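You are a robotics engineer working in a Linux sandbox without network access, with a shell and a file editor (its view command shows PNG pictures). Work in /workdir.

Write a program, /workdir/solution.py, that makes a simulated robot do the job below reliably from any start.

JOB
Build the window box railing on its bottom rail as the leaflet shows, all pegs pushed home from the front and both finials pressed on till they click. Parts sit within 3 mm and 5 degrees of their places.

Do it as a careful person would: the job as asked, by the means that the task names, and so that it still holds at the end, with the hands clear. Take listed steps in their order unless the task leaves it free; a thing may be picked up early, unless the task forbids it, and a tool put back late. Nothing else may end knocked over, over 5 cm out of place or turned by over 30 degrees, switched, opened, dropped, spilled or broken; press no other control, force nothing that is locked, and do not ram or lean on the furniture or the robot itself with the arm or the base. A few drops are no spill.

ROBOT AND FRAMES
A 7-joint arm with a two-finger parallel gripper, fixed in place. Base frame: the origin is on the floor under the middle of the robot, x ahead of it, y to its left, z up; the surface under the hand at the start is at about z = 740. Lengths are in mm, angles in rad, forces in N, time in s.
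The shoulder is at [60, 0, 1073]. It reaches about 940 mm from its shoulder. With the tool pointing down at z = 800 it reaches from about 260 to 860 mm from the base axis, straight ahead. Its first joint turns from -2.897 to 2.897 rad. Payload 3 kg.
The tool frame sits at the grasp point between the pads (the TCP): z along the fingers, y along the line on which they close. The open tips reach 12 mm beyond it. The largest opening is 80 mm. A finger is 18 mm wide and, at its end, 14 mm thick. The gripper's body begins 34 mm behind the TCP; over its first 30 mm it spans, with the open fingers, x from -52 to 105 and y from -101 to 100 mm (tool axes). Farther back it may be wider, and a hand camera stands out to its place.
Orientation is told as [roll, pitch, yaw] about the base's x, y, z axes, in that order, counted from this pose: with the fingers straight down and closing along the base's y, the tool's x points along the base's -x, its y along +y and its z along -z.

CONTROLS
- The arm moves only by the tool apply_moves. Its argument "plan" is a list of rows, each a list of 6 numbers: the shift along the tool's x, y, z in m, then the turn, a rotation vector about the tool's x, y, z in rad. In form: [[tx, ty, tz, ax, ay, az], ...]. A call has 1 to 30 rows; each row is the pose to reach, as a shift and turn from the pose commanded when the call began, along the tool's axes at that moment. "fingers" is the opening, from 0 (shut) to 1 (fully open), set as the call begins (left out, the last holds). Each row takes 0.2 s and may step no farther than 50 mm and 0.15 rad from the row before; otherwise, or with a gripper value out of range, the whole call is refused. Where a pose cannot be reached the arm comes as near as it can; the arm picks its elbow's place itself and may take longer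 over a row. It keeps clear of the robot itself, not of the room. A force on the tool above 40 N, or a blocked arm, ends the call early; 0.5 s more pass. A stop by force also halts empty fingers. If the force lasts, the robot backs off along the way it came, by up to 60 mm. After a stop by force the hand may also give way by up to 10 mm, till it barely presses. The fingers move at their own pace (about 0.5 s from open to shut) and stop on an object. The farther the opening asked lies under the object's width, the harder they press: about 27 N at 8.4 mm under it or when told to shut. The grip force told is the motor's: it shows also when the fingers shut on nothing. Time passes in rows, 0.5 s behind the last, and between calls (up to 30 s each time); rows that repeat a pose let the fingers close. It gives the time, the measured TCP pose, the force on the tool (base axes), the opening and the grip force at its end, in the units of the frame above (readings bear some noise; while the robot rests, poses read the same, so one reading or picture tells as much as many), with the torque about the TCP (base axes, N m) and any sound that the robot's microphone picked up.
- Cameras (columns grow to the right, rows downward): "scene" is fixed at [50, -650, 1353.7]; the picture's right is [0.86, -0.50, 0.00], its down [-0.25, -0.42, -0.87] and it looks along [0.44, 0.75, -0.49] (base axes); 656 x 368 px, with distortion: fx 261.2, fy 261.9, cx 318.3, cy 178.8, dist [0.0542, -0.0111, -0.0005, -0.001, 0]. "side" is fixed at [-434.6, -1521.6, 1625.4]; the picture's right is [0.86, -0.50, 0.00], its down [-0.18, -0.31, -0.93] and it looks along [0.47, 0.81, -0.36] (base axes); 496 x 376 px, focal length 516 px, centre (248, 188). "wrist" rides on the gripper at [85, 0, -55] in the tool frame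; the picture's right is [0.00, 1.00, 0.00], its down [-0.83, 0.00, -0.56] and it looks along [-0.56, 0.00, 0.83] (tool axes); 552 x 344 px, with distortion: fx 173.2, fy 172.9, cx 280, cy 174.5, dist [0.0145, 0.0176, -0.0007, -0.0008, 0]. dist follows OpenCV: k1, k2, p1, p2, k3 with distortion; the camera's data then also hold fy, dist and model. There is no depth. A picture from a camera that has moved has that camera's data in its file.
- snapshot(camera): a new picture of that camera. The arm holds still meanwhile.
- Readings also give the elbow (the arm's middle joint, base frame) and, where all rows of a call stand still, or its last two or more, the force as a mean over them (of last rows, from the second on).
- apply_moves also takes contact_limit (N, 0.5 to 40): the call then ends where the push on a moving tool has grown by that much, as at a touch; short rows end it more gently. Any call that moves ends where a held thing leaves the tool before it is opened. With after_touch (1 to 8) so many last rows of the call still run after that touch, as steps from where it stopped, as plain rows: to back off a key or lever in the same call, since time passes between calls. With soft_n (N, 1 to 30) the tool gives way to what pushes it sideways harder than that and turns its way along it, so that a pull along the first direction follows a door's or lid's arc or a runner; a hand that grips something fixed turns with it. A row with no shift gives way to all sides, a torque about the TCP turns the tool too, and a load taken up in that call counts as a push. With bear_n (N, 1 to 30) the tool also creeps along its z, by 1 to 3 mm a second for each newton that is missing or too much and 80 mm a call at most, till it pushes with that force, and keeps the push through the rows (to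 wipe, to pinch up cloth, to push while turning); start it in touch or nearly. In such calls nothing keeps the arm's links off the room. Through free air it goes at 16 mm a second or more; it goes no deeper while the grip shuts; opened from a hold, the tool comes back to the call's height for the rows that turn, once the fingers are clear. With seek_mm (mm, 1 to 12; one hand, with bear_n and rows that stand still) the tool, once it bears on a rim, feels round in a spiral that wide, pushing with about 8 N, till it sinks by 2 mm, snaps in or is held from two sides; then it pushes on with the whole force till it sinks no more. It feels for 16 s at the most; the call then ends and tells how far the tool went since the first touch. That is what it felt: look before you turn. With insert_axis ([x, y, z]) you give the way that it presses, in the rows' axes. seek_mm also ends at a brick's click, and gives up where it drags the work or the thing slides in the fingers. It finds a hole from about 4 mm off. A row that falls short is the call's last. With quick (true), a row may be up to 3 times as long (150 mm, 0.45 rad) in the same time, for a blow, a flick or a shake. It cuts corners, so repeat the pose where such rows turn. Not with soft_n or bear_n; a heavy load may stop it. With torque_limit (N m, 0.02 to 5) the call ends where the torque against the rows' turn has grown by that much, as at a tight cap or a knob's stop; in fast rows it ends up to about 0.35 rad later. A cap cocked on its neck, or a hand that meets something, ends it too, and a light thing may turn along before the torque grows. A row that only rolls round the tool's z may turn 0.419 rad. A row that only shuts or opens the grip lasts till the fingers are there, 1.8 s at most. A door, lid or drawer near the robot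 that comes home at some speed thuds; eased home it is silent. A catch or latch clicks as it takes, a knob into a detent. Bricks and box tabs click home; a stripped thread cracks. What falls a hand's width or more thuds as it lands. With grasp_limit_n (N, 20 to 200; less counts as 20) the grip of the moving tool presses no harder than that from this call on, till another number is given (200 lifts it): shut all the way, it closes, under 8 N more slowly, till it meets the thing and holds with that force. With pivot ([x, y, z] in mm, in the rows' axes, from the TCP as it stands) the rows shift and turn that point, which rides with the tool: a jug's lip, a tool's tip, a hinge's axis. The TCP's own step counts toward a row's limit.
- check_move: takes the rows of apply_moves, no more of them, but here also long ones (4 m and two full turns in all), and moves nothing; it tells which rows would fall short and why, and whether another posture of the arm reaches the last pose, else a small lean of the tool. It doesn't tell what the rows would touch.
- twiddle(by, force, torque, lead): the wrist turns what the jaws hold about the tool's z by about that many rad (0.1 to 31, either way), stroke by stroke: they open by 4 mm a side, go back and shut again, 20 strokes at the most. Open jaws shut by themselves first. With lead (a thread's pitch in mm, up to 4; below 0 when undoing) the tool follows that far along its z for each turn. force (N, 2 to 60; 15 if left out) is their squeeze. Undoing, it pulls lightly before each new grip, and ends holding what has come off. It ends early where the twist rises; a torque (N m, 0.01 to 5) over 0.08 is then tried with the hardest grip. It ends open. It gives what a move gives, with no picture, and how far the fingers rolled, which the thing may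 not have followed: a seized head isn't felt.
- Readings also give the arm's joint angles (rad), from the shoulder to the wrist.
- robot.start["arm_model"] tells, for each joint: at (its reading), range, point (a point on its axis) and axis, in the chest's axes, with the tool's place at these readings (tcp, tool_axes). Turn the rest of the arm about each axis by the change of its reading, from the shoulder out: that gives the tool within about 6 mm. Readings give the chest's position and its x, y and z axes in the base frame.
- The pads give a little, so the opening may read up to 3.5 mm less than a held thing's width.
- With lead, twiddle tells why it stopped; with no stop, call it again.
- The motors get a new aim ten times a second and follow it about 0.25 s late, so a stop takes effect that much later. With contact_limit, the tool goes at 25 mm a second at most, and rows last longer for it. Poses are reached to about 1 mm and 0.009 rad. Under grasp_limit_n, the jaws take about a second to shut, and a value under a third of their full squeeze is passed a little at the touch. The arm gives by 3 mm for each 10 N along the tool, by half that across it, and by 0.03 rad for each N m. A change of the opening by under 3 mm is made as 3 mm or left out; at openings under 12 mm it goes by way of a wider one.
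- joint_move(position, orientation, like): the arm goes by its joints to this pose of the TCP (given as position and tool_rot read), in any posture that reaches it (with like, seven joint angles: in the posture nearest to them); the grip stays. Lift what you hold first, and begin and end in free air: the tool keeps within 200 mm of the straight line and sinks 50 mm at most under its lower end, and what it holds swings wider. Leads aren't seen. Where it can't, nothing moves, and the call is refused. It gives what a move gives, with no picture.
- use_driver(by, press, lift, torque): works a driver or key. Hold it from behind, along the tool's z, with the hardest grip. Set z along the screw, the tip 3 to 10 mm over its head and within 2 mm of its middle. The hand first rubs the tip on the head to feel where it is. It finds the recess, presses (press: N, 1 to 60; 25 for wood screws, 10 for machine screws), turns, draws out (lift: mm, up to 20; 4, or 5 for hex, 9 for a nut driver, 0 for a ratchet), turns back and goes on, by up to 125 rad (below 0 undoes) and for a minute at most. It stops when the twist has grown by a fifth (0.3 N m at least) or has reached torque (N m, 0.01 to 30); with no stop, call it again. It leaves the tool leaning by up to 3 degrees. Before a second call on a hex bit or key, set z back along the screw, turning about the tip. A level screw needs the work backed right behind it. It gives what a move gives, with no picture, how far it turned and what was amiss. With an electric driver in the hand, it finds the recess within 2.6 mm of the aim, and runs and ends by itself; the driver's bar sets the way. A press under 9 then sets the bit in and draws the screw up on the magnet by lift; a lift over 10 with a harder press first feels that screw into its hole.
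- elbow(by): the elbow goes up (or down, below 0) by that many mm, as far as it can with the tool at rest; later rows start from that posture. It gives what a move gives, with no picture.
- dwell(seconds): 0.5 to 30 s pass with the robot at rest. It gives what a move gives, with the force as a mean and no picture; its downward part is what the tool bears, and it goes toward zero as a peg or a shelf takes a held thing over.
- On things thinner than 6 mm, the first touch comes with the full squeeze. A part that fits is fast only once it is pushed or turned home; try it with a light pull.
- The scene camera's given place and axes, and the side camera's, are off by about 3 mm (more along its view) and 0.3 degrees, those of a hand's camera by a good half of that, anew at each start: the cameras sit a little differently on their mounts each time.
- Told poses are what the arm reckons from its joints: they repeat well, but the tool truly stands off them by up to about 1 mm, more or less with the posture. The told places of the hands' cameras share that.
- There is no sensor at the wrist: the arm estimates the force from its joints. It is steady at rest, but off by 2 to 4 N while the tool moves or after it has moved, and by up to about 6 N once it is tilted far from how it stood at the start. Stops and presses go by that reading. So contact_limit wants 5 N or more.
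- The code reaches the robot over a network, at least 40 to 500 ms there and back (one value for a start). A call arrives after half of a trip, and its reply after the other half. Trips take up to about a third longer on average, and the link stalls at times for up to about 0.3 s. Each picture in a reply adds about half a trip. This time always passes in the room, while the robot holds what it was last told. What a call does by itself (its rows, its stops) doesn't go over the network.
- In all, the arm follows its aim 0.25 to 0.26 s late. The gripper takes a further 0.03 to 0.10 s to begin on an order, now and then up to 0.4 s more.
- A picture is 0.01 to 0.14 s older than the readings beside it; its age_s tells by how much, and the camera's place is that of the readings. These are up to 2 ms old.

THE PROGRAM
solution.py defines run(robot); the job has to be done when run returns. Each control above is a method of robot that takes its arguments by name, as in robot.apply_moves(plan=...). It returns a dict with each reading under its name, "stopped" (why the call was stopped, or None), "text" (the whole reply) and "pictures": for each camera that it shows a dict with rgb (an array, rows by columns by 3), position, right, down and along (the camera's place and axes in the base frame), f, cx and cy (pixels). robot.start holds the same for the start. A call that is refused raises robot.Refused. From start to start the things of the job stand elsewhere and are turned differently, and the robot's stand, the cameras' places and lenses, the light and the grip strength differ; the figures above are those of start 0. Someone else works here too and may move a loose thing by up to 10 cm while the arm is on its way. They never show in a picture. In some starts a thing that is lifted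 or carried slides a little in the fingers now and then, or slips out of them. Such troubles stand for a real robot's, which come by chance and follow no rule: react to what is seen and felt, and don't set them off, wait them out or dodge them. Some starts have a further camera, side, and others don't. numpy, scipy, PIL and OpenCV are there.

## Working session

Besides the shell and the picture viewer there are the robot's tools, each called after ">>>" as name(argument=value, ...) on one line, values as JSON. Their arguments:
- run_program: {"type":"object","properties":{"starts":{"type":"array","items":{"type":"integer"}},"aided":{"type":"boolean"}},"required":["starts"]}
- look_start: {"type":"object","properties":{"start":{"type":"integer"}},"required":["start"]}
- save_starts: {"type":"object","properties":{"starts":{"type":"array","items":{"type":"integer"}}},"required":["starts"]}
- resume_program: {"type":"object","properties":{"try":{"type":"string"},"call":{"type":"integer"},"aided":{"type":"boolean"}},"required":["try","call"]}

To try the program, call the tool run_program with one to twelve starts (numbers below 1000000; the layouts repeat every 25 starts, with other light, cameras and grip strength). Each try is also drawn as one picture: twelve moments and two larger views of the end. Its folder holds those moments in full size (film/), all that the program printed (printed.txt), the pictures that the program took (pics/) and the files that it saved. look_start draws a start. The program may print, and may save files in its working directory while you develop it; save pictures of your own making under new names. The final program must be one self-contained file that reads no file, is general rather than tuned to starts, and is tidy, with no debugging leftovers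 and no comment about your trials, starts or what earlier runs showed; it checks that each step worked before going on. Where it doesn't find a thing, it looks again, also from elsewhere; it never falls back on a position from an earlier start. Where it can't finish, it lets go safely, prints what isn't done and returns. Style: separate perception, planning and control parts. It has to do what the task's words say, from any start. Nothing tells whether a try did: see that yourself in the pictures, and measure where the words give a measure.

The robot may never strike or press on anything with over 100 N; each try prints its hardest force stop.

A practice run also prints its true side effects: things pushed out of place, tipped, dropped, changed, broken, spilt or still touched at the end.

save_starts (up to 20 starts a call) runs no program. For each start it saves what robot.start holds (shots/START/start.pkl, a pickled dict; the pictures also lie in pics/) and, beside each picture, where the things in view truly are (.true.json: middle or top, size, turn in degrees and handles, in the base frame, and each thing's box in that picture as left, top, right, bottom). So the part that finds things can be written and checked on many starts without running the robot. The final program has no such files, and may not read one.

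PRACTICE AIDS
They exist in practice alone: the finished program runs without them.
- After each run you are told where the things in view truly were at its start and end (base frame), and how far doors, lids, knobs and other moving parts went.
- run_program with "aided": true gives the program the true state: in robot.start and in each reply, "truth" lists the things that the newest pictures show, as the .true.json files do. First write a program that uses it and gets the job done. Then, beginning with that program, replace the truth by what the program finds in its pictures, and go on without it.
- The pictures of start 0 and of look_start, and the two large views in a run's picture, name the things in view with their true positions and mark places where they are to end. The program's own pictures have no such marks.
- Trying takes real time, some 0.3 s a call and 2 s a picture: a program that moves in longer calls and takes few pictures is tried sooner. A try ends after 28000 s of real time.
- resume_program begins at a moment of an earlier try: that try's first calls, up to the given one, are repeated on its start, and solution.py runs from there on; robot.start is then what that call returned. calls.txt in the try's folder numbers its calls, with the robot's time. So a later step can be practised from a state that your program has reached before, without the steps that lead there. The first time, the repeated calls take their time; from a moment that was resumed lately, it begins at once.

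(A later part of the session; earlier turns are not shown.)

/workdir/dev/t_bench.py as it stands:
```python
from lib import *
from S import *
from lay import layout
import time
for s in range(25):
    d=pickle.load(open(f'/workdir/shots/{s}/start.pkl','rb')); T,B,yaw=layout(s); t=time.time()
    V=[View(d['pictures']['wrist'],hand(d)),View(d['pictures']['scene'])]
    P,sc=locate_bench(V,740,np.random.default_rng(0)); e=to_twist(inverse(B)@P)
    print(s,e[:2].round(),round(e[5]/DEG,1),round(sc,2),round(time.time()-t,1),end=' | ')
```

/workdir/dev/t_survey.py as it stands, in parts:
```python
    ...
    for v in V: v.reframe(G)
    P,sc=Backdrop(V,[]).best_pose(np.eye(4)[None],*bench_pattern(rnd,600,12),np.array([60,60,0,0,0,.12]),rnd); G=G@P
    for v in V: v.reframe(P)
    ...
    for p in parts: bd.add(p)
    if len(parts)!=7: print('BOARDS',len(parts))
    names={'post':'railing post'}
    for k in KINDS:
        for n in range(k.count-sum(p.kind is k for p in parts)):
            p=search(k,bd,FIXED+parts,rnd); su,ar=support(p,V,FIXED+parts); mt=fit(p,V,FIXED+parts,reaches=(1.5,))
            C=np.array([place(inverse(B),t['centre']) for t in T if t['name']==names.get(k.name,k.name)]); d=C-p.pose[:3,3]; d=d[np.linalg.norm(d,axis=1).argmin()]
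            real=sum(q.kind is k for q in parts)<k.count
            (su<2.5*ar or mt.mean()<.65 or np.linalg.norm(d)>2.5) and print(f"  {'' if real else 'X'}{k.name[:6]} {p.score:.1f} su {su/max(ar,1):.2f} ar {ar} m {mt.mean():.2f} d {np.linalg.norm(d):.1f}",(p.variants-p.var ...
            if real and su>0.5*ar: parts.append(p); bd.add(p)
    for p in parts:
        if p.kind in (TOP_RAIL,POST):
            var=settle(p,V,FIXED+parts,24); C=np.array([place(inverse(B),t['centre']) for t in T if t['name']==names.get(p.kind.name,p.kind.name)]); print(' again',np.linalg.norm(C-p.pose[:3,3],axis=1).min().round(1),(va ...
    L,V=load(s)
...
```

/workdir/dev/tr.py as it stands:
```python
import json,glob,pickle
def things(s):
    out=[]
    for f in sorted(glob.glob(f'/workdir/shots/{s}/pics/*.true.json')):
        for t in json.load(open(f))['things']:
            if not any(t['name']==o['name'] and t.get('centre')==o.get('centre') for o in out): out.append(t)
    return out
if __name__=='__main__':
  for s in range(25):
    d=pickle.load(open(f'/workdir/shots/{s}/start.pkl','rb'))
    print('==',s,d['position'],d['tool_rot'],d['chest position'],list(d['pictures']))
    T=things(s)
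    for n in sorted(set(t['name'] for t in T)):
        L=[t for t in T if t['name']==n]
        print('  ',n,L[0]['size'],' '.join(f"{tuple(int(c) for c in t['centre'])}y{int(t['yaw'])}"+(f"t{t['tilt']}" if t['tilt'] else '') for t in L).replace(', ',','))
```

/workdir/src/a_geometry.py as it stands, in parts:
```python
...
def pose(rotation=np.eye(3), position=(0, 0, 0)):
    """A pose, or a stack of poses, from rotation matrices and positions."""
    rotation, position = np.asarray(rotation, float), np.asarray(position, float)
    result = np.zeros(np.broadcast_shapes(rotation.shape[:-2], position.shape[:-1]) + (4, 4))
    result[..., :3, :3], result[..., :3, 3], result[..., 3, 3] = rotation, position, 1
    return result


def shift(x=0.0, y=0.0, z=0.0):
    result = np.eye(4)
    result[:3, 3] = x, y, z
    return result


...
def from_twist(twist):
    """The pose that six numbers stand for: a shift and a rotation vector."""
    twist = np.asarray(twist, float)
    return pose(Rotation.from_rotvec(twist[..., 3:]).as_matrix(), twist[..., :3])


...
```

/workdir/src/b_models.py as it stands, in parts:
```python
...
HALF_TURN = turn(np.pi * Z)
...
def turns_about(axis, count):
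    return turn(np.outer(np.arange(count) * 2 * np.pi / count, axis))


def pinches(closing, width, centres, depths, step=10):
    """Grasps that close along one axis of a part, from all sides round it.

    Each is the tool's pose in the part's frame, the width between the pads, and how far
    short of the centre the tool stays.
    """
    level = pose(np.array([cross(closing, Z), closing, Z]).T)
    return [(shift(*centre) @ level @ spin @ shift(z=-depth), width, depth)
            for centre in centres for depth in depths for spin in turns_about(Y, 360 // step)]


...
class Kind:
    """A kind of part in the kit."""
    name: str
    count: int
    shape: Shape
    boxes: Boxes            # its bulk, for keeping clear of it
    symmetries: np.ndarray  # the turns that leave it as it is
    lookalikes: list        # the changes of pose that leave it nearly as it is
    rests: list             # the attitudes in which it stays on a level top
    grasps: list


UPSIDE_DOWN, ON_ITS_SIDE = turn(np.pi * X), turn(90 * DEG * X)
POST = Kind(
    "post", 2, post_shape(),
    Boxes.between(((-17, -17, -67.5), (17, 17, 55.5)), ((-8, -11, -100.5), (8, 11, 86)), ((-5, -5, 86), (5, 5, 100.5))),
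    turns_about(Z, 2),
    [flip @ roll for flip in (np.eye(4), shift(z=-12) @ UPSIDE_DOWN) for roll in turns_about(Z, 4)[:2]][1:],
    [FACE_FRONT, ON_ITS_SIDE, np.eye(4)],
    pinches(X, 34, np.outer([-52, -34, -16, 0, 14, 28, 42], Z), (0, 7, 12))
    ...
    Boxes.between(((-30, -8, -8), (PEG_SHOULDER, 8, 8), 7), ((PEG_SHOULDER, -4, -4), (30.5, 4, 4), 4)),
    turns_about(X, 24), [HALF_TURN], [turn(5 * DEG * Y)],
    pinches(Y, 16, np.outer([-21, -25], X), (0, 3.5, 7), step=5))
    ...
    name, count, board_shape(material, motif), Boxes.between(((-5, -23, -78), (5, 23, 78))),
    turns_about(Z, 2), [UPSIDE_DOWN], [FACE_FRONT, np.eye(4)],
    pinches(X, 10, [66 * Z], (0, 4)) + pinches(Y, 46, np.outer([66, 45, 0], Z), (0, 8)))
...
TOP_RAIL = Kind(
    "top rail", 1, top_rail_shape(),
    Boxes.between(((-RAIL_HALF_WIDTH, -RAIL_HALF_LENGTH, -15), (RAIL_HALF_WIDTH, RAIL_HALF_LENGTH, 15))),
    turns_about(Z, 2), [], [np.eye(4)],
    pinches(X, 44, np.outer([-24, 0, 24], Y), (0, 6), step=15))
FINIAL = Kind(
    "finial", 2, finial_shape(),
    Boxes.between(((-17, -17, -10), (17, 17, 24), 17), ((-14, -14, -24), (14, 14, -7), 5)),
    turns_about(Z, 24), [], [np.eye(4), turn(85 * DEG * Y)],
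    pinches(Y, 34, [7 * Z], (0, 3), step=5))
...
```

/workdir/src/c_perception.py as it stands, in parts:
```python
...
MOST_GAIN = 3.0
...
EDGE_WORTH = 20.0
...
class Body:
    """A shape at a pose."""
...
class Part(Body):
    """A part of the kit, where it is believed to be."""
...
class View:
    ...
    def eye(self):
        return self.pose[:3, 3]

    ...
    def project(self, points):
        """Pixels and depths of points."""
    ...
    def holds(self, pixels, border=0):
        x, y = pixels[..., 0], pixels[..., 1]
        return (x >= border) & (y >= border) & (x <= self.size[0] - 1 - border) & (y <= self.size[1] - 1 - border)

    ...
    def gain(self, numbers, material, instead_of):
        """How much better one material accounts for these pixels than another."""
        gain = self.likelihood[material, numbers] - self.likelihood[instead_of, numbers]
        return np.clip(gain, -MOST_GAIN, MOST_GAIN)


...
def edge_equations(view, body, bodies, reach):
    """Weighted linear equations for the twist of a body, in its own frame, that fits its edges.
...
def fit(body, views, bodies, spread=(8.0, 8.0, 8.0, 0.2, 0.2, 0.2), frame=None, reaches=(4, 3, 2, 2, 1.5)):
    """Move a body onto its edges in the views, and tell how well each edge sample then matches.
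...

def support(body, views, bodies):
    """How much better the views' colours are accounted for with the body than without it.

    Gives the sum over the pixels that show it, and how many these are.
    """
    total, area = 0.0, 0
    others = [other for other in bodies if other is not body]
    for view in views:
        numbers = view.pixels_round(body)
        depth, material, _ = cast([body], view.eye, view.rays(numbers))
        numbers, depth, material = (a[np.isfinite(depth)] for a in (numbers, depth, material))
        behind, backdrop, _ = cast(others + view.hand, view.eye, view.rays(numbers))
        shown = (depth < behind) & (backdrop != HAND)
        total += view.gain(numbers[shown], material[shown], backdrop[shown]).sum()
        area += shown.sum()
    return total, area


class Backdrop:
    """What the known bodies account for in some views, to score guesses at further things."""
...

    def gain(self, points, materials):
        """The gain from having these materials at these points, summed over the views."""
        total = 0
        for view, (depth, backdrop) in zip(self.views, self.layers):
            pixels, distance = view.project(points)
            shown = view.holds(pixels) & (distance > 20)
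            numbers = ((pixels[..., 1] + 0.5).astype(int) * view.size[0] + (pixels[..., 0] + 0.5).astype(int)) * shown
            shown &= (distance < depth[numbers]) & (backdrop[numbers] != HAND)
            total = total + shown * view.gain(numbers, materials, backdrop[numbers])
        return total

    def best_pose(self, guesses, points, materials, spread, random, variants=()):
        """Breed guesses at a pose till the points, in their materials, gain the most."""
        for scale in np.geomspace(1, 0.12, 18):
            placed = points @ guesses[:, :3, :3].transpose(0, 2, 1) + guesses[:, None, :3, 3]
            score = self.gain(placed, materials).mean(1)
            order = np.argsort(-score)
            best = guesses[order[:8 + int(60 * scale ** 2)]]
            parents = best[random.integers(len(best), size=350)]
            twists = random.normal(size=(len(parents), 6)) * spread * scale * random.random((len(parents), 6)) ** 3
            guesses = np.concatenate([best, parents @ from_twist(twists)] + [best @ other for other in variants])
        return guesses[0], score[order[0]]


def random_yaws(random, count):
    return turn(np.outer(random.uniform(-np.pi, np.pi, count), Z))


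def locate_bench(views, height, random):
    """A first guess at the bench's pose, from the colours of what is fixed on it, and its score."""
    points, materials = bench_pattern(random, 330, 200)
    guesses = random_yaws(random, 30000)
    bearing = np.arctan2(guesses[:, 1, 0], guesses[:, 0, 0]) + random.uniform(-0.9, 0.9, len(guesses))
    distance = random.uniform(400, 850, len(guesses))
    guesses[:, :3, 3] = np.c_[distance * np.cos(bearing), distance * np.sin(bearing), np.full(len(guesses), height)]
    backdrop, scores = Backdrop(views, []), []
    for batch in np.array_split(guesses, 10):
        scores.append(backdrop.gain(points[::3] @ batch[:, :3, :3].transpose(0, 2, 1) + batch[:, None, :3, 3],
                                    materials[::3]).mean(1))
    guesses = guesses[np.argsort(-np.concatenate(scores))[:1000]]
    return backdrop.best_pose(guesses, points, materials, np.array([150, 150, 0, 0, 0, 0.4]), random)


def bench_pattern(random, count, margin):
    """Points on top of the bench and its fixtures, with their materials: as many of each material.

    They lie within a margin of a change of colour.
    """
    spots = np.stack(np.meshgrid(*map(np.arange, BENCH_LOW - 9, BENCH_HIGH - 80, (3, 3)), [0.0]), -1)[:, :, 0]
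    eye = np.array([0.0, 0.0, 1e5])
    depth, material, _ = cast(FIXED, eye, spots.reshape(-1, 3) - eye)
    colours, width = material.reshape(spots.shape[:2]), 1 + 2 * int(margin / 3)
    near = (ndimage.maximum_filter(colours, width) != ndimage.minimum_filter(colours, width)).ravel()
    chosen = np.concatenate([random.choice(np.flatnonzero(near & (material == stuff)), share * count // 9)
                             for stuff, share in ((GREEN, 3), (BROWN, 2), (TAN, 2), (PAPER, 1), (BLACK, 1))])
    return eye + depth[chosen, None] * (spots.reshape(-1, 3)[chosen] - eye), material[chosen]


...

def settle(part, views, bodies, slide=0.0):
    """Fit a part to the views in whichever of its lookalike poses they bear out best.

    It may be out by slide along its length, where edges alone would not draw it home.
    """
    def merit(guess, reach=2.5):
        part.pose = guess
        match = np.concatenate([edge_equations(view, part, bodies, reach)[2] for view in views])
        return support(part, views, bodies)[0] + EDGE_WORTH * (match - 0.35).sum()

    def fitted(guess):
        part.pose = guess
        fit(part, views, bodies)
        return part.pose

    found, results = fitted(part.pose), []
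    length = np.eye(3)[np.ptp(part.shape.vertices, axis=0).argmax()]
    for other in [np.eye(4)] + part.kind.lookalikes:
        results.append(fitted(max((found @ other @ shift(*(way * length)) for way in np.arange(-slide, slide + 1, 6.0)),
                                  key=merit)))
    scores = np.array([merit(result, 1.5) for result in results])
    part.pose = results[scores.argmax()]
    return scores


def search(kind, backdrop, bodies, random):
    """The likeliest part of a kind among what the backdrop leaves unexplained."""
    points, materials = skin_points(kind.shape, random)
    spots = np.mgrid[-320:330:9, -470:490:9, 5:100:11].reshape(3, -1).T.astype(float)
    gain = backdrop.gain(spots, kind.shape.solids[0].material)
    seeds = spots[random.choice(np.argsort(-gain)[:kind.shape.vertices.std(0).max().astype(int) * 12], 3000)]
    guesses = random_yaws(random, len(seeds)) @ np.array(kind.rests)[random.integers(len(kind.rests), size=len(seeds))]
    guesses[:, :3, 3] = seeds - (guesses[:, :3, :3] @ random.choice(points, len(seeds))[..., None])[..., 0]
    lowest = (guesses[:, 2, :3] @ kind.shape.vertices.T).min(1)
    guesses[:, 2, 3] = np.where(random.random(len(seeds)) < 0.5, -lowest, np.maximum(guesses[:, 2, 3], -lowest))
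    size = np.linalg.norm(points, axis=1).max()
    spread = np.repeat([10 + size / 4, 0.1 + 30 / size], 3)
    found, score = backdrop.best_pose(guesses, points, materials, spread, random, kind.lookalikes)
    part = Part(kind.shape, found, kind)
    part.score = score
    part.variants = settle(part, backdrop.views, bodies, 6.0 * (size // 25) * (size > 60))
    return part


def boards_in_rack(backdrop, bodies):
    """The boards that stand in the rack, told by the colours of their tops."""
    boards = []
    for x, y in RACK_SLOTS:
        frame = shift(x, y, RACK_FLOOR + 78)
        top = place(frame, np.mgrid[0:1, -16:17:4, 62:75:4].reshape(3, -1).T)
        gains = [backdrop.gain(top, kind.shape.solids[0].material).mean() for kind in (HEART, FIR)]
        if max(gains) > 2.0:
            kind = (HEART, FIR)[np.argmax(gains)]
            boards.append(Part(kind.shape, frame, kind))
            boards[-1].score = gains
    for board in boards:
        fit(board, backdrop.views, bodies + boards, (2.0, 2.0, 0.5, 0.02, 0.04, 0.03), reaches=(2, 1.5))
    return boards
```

View /workdir/v/a.png

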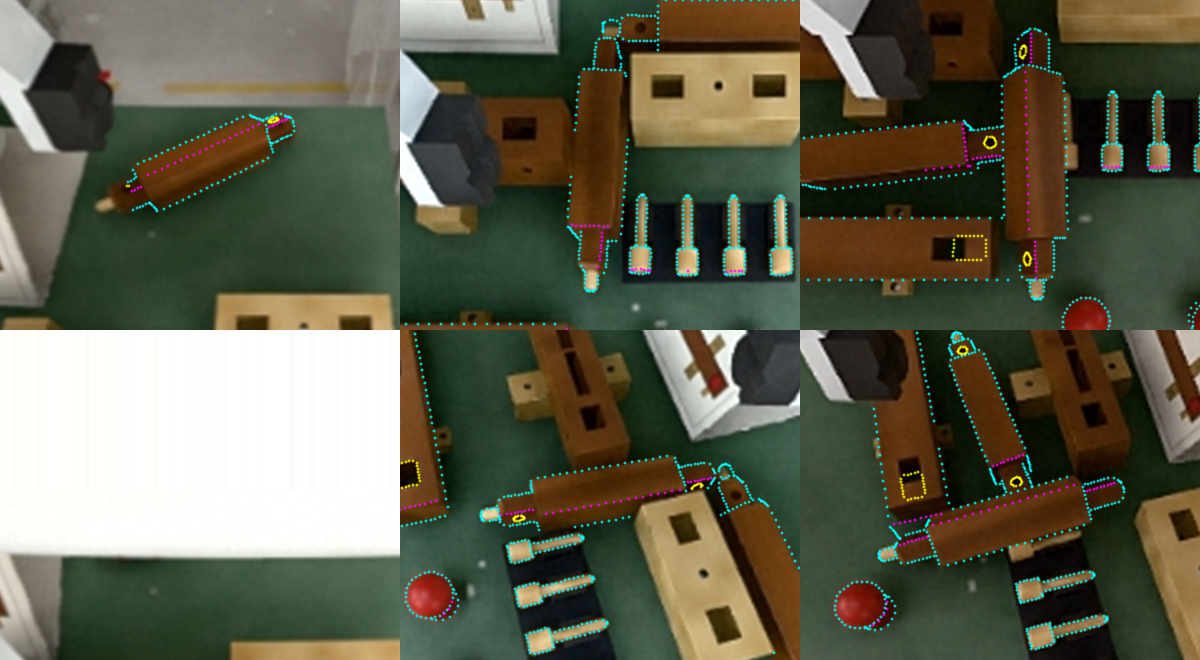

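```bash
cd /workdir; python - <<'E'
c=open('src/c_perception.py').read()
i=c.index('def settle('); j=c.index('def search(')
c=c[:i]+'''def settle(part, views, bodies):
    """Fit a part to the views, trying the poses that look much like the one it has.

    Edges alone would not turn it end for end, slide it along its length or roll it over.
    """
    def merit(guess, reach=2.5):
        part.pose = guess
        match = np.concatenate([edge_equations(view, part, bodies, reach)[2] for view in views])
        return support(part, views, bodies, most=1.0)[0] + EDGE_WORTH * (match - 0.35).sum()

    def fitted(guess):
        part.pose = guess
        fit(part, views, bodies)
        return part.pose

    found, results = fitted(part.pose), []
    for guess in (found, found @ part.kind.end_for_end):
        if guess[2, 2] > -0.75:
            for changes in part.kind.lookalikes:
                guess = fitted(max(guess @ changes, key=merit))
            results.append(fitted(guess))
    scores = np.array([merit(result, 1.5) for result in results])
    part.pose = results[scores.argmax()] if results else found
    return scores


'''+c[j:]
c=c.replace("settle(part, backdrop.views, bodies, 6.0 * (size // 25) * (size > 60))","settle(part, backdrop.views, bodies)").replace("random, kind.lookalikes)","random, [kind.end_for_end])")
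c=c.replace("def support(body, views, bodies):","def support(body, views, bodies, most=MOST_GAIN):").replace("total += view.gain(numbers[shown], material[shown], backdrop[shown]).sum()","total += np.minimum(view.gain(numbers[shown], material[shown], backdrop[shown]), most).sum()")
c=c.replace("scores.argmax()] if results else found","scores.argmax()]")
open('src/c_perception.py','w').write(c)
s=open('src/b_models.py').read()
s=s.replace("    lookalikes: list        # the changes of pose that leave it nearly as it is\n","    end_for_end: np.ndarray\n    lookalikes: list        # series of further changes of pose that leave it looking much the same\n")
s=s.replace("    [flip @ roll for flip in (np.eye(4), shift(z=-12) @ UPSIDE_DOWN) for roll in turns_about(Z, 4)[:2]][1:],\n","    shift(z=-12) @ UPSIDE_DOWN, [slides(Z, 30), turns_about(Z, 24)[:12], slides(Z, 6)],\n")
s=s.replace("turns_about(X, 24), [HALF_TURN],","turns_about(X, 24), HALF_TURN, [],").replace("turns_about(Z, 2), [UPSIDE_DOWN],","turns_about(Z, 2), UPSIDE_DOWN, [slides(Z, 18)],")
s=s.replace("turns_about(Z, 2), [], [np.eye(4)],","turns_about(Z, 2), UPSIDE_DOWN, [slides(Y, 54)], [np.eye(4)],").replace("turns_about(Z, 24), [], [","turns_about(Z, 24), UPSIDE_DOWN, [], [")
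s=s.replace("def pinches(",'''def slides(axis, farthest):
    return pose(position=np.outer(np.arange(-farthest, farthest + 1, 6), axis))


def pinches(''')
open('src/b_models.py','w').write(s)
t=open('dev/t_survey.py').read().replace("FIXED+parts,24)","FIXED+parts)").replace("if p.kind in (TOP_RAIL,POST):","if p.kind in (TOP_RAIL,POST,FINIAL):").replace("print(' again',","(np.linalg.norm(C-p.pose[:3,3],axis=1).min()>1.5 or (len(var)>1 and np.ptp(var)<1000)) and print(' again',p.kind.name,").replace("su<2.5*ar or mt.mean()<.65","su<1.5*ar or mt.mean()<.6")
open('dev/t_survey.py','w').write(t)
E
cd dev; export OMP_NUM_THREADS=1 OPENBLAS_NUM_THREADS=1; (python t_survey.py 0 1 2 3 4 5 > ../v/o1 2>&1 & python t_survey.py 6 7 8 9 10 11 > ../v/o2 2>&1; wait; cat ../v/o1 ../v/o2 | sed 's/  */ /g; s/mount [^]]*]//g; s/cal2* \[[^]]*]//')
```

```text
== 0 [ 1. -0.] -0.1   0.76 2.6
   0.82 20.2
== 1 [-2. 0.] -0.2   0.82 2.5
 post 12.2 su 2.21 ar 12627 m 0.20 d 69.3 [ 0. -1171.]; again post 70.0 [ 0. -1565.]   0.89 21.3
== 2 [-1. 2.] -0.1   0.79 2.1
 top ra 14.0 su 1.16 ar 43985 m 0.15 d 15.7 ; post 16.8 su 2.21 ar 10752 m 0.26 d 41.5 [-629. 0.]; post 14.8 su 2.00 ar 13063 m 0.26 d 85.1 [-578. 0.]; peg 14.9 su 2.80 ar 917 m 0.55 d 2.1 [ 0. -1209.]; peg 11.7 su 1.69 ar 919 m 0.37 d 64.5 [ 0. -69.]; again top rail 55.1 [0.] again post 43.9 [ 0. -154.] again post 86.0 [ 0. -1128.]   0.86 20.9
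== 3 [-0. 5.] 0.1   0.77 2.3
 again post 2.5 [ 0. -334.]   0.9 15.8
== 4 [-2. 0.] 0.2   0.71 2.3
   0.78 20.2
== 5 [-2. -1.] 0.1   0.78 2.2
   0.85 20.4
== 6 [-2. -2.] -0.1   0.84 2.6
   0.91 20.0
== 7 [-3. 3.] 0.3   0.84 2.4
 post 15.7 su 2.76 ar 10912 m 0.68 d 11.6 [-2405. 0.]; post 14.9 su 2.68 ar 8240 m 0.61 d 4.3 [ 0. -1101.]; again post 2.3 [ 0. -2397.]   0.92 21.2
== 8 [-1. 1.] -0.3   0.81 2.4
Traceback (most recent call last):
 File "/workdir/dev/t_survey.py", line 24, in <module>
 p=search(k,bd,FIXED+parts,rnd); su,ar=support(p,V,FIXED+parts); mt=fit(p,V,FIXED+parts,reaches=(1.5,))
 File "/workdir/src/c_perception.py", line 383, in search
 part.variants = settle(part, backdrop.views, bodies)
 ~~~~~~^^^^^^^^^^^^^^^^^^^^^^^^^^^^^^
 File "/workdir/src/c_perception.py", line 364, in settle
 part.pose = results[scores.argmax()]
 ~~~~~~~~~~~~~^^
ValueError: attempt to get argmax of an empty sequence
```

```bash
cd /workdir; python - <<'E'
c=open('src/c_perception.py').read()
i=c.index('    def gain(self, points, materials):'); j=c.index('def random_yaws(')
c=c[:i]+'''    def gain(self, points, materials):
        """The gain from having these materials at these points: a mean over the views that show each."""
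        total, count = 0, 1.5
        for view, (depth, backdrop) in zip(self.views, self.layers):
            pixels, distance = view.project(points)
            shown = view.holds(pixels) & (distance > 20)
            numbers = ((pixels[..., 1] + 0.5).astype(int) * view.size[0] + (pixels[..., 0] + 0.5).astype(int)) * shown
            behind = backdrop[numbers]
            shown &= (distance < depth[numbers]) & (behind != HAND)
            total = total + shown * view.gain(numbers, materials, behind)
            count = count + (shown & (behind != materials))
        return total / count

    def score(self, guesses, points, materials):
        placed = points @ np.swapaxes(guesses[..., :3, :3], -1, -2) + guesses[..., None, :3, 3]
        return self.gain(placed, materials).mean(-1)

    def best_poses(self, guesses, points, materials, spread, random):
        """Breed guesses at a pose, in ever fewer families, till the points in their materials gain the most."""
        families = guesses[:, None]
        for scale, count in zip(np.geomspace(1, 0.15, 20), np.geomspace(120, 3, 20).astype(int)):
            scores = self.score(families, points, materials)
            order = np.argsort(-scores.max(1))[:count]
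            best = families[order, scores.argmax(1)[order]]
            size = len(best), min(720 // count, 70), 6
            twists = random.normal(size=size) * spread * scale * random.random(size) ** 3
            twists[:, 0] = 0
            families = best[:, None] @ from_twist(twists.reshape(-1, 6)).reshape(*size[:2], 4, 4)
        return best, scores.max(1)[order]


'''+c[j:]
i=c.index('    backdrop, scores = Backdrop(views, []), []'); j=c.index('def bench_pattern(')
c=c[:i]+'''    backdrop = Backdrop(views, [])
    scores = np.concatenate([backdrop.score(batch, points[::3], materials[::3]) for batch in np.array_split(guesses, 10)])
    found, scores = backdrop.best_poses(guesses[np.argsort(-scores)[:1000]], points, materials,
                                        np.array([150, 150, 0, 0, 0, 0.4]), random)
    return found[0], scores[0]


'''+c[j:]
i=c.index('def settle('); j=c.index('def search(')
c=c[:i]+'''def merit(body, guess, views, bodies, reach=2.5):
    """How well the colours and edges in the views bear out a body at a pose."""
    others = [other for other in bodies if other is not body]
    body = Body(body.shape, guess)
    match = np.concatenate([edge_equations(view, body, others, reach)[2] for view in views])
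    return support(body, views, others, most=1.0)[0] + EDGE_WORTH * (match - 0.35).sum()


def settle(part, views, bodies, guesses=None):
    """Fit a part to the views, trying the poses that look much like the best of some guesses.

    Edges alone would not turn it end for end, slide it along its length or roll it over.
    """
    def fitted(guess):
        part.pose = guess
        fit(part, views, bodies)
        return part.pose

    def best(choices, reach=2.5):
        return max(choices, key=lambda guess: merit(part, guess, views, bodies, reach))

    found, results = best([fitted(guess) for guess in ([part.pose] if guesses is None else guesses)]), []
    ends = found, found @ part.kind.end_for_end
    for guess in [end for end in ends if end[2, 2] > -0.75] or ends:
        for changes in part.kind.lookalikes:
            guess = fitted(best(guess @ changes))
        results.append(fitted(guess))
    part.pose = best(results, 1.5)
    return np.array([merit(part, guess, views, bodies, 1.5) for guess in results])


'''+c[j:]
c=c.replace('''    found, score = backdrop.best_pose(guesses, points, materials, spread, random, [kind.end_for_end])
    part = Part(kind.shape, found, kind)
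    part.score = score
    part.variants = settle(part, backdrop.views, bodies)''','''    found, score = backdrop.best_poses(guesses, points, materials, spread, random)
    part = Part(kind.shape, found[0], kind)
    part.score = score[0]
    part.variants = settle(part, backdrop.views, bodies, found)''')
c=c.replace("if max(gains) > 2.0:","if max(gains) > 0.6:")
open('src/c_perception.py','w').write(c)
t=open('dev/t_survey.py').read().replace("P,sc=Backdrop(V,[]).best_pose(","(P,*_),sc=Backdrop(V,[]).best_poses(").replace("print('BOARDS',len(parts))","print('BOARDS',len(parts))\n    print('b',min(max(p.score) for p in parts).round(1),end=' ')")
open('dev/t_survey.py','w').write(t)
E
cd dev; export OMP_NUM_THREADS=1 OPENBLAS_NUM_THREADS=1; (python t_survey.py 0 1 2 3 4 5 > ../v/o1 2>&1 & python t_survey.py 6 7 8 9 10 11 > ../v/o2 2>&1; wait; cat ../v/o1 ../v/o2 | sed 's/  */ /g; s/mount [^]]*]//g; s/cal2* \[[^]]*]//')
```

```text
== 0 [2. 0.] 0.0   0.76 1.2
b 0.8   0.82 23.8
== 1 [-2. 0.] -0.2   0.82 1.1
b 1.2   0.9 27.0
== 2 [-1. 2.] -0.2   0.79 1.1
b 1.1   0.86 26.8
== 3 [0. 5.] 0.0   0.77 1.1
b 1.2 post 1.6 su 2.84 ar 3542 m 0.83 d 2.5 [ 0. -280.]; again post 2.5 [ 0. -295.]   0.9 22.4
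== 4 [-2. -1.] 0.1   0.71 1.1
b 1.2   0.78 26.7
== 5 [-1. -0.] 0.1   0.78 1.2
b 1.2   0.85 25.7
== 6 [-1. -2.] 0.2   0.84 1.3
b 1.2   0.91 23.9
== 7 [-3. 3.] 0.3   0.84 1.1
b 1.2   0.92 27.3
== 8 [-1. 1.] -0.3   0.81 1.1
b 1.2   0.88 26.9
== 9 [-1. 2.] 0.5   0.81 1.2
b 1.2   0.88 24.0
== 10 [-1. 3.] 0.0   0.76 1.0
b 1.2   0.88 21.1
== 11 [-0. 1.] -0.2   0.84 1.1
b 1.2 peg 1.7 su 2.83 ar 410 m 0.94 d 35.1 [ 0. -542.];   0.91 26.2
```

```bash
cd /workdir
wc -l src/*; sed -n '/^def search/,$p' src/c_perception.py; grep -n "def calibrate" -A32 src/c_perception.py
```

```text
  295 src/a_geometry.py
  174 src/b_models.py
  413 src/c_perception.py
   57 src/d_planning.py
  939 total
def search(kind, backdrop, bodies, random):
    """The likeliest part of a kind among what the backdrop leaves unexplained."""
    points, materials = skin_points(kind.shape, random)
    spots = np.mgrid[-320:330:9, -470:490:9, 5:100:11].reshape(3, -1).T.astype(float)
    gain = backdrop.gain(spots, kind.shape.solids[0].material)
    seeds = spots[random.choice(np.argsort(-gain)[:kind.shape.vertices.std(0).max().astype(int) * 12], 3000)]
    guesses = random_yaws(random, len(seeds)) @ np.array(kind.rests)[random.integers(len(kind.rests), size=len(seeds))]
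    guesses[:, :3, 3] = seeds - (guesses[:, :3, :3] @ random.choice(points, len(seeds))[..., None])[..., 0]
    lowest = (guesses[:, 2, :3] @ kind.shape.vertices.T).min(1)
    guesses[:, 2, 3] = np.where(random.random(len(seeds)) < 0.5, -lowest, np.maximum(guesses[:, 2, 3], -lowest))
    size = np.linalg.norm(points, axis=1).max()
    spread = np.repeat([10 + size / 4, 0.1 + 30 / size], 3)
    found, score = backdrop.best_poses(guesses, points, materials, spread, random)
    part = Part(kind.shape, found[0], kind)
    part.score = score[0]
    part.variants = settle(part, backdrop.views, bodies, found)
    return part


def boards_in_rack(backdrop, bodies):
    """The boards that stand in the rack, told by the colours of their tops."""
    boards = []
    for x, y in RACK_SLOTS:
        frame = shift(x, y, RACK_FLOOR + 78)
        top = place(frame, np.mgrid[0:1, -16:17:4, 62:75:4].reshape(3, -1).T)
        gains = [backdrop.gain(top, kind.shape.solids[0].material).mean() for kind in (HEART, FIR)]
        if max(gains) > 0.6:
            kind = (HEART, FIR)[np.argmax(gains)]
            boards.append(Part(kind.shape, frame, kind))
            boards[-1].score = gains
    for board in boards:
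        fit(board, backdrop.views, bodies + boards, (2.0, 2.0, 0.5, 0.02, 0.04, 0.03), reaches=(2, 1.5))
    return boards


309:def calibrate(views, bodies, mount=np.eye(4)):
310-    """Fit the views to the landmarks' edges: where the bench is, and how the camera sits on the hand.
311-
312-    Each view is corrected in place. Gives the bench's pose in the frame that the views had, the
313-    camera's offset from its told pose, and the share of edge samples that match.
314-    """
315-    told = [view.pose @ inverse(mount) for view in views]
316-    spread = np.r_[30, 30, 10, 0.002, 0.002, 0.1, [1.5] * 3, [0.004] * 3, ([0.3] * 3 + [0.001] * 3) * len(views)]
317-    twists = np.zeros((2 + len(views), 6))
318-    twists[1] = to_twist(mount)
319-    for reach in (7, 5, 4, 3, 2, 2, 1.5, 1.5):
320-        system, offsets, matches = [np.diag(1 / spread)], [-twists.ravel() / spread], []
321-        for (k, view), landmark in itertools.product(enumerate(views), FIXED[:len(LANDMARKS)]):
322-            rows, offset, match = edge_equations(view, landmark, bodies, reach)
323-            block = np.zeros((len(rows), 2 + len(views), 6))
324-            block[:, 0] = rows
325-            block[:, 1] = block[:, 2 + k] = -rows @ twist_map(view.pose)
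326-            system.append(block.reshape(len(rows), spread.size))
327-            offsets.append(offset)
328-            matches.append(match)
329-        twists += np.linalg.lstsq(np.vstack(system), np.concatenate(offsets), rcond=None)[0].reshape(-1, 6)
330-        bench, mount, *errors = from_twist(twists)
331-        for view, first, error in zip(views, told, errors):
332-            view.pose = inverse(bench) @ first @ mount @ error
333-    for body in (body for view in views for body in view.hand):
334-        body.pose = inverse(bench) @ body.pose
335-    return bench, mount, np.concatenate(matches).mean()
336-
337-
338-def skin_points(shape, random, count=70):
339-    """Points just under a shape's surface, more of them toward its ends, with their materials."""
340-    low, high = shape.vertices.min(0), shape.vertices.max(0)
341-    shares = np.where(high - low > 100, random.beta(0.5, 0.5, (90 * count, 3)), random.random((90 * count, 3)))
```

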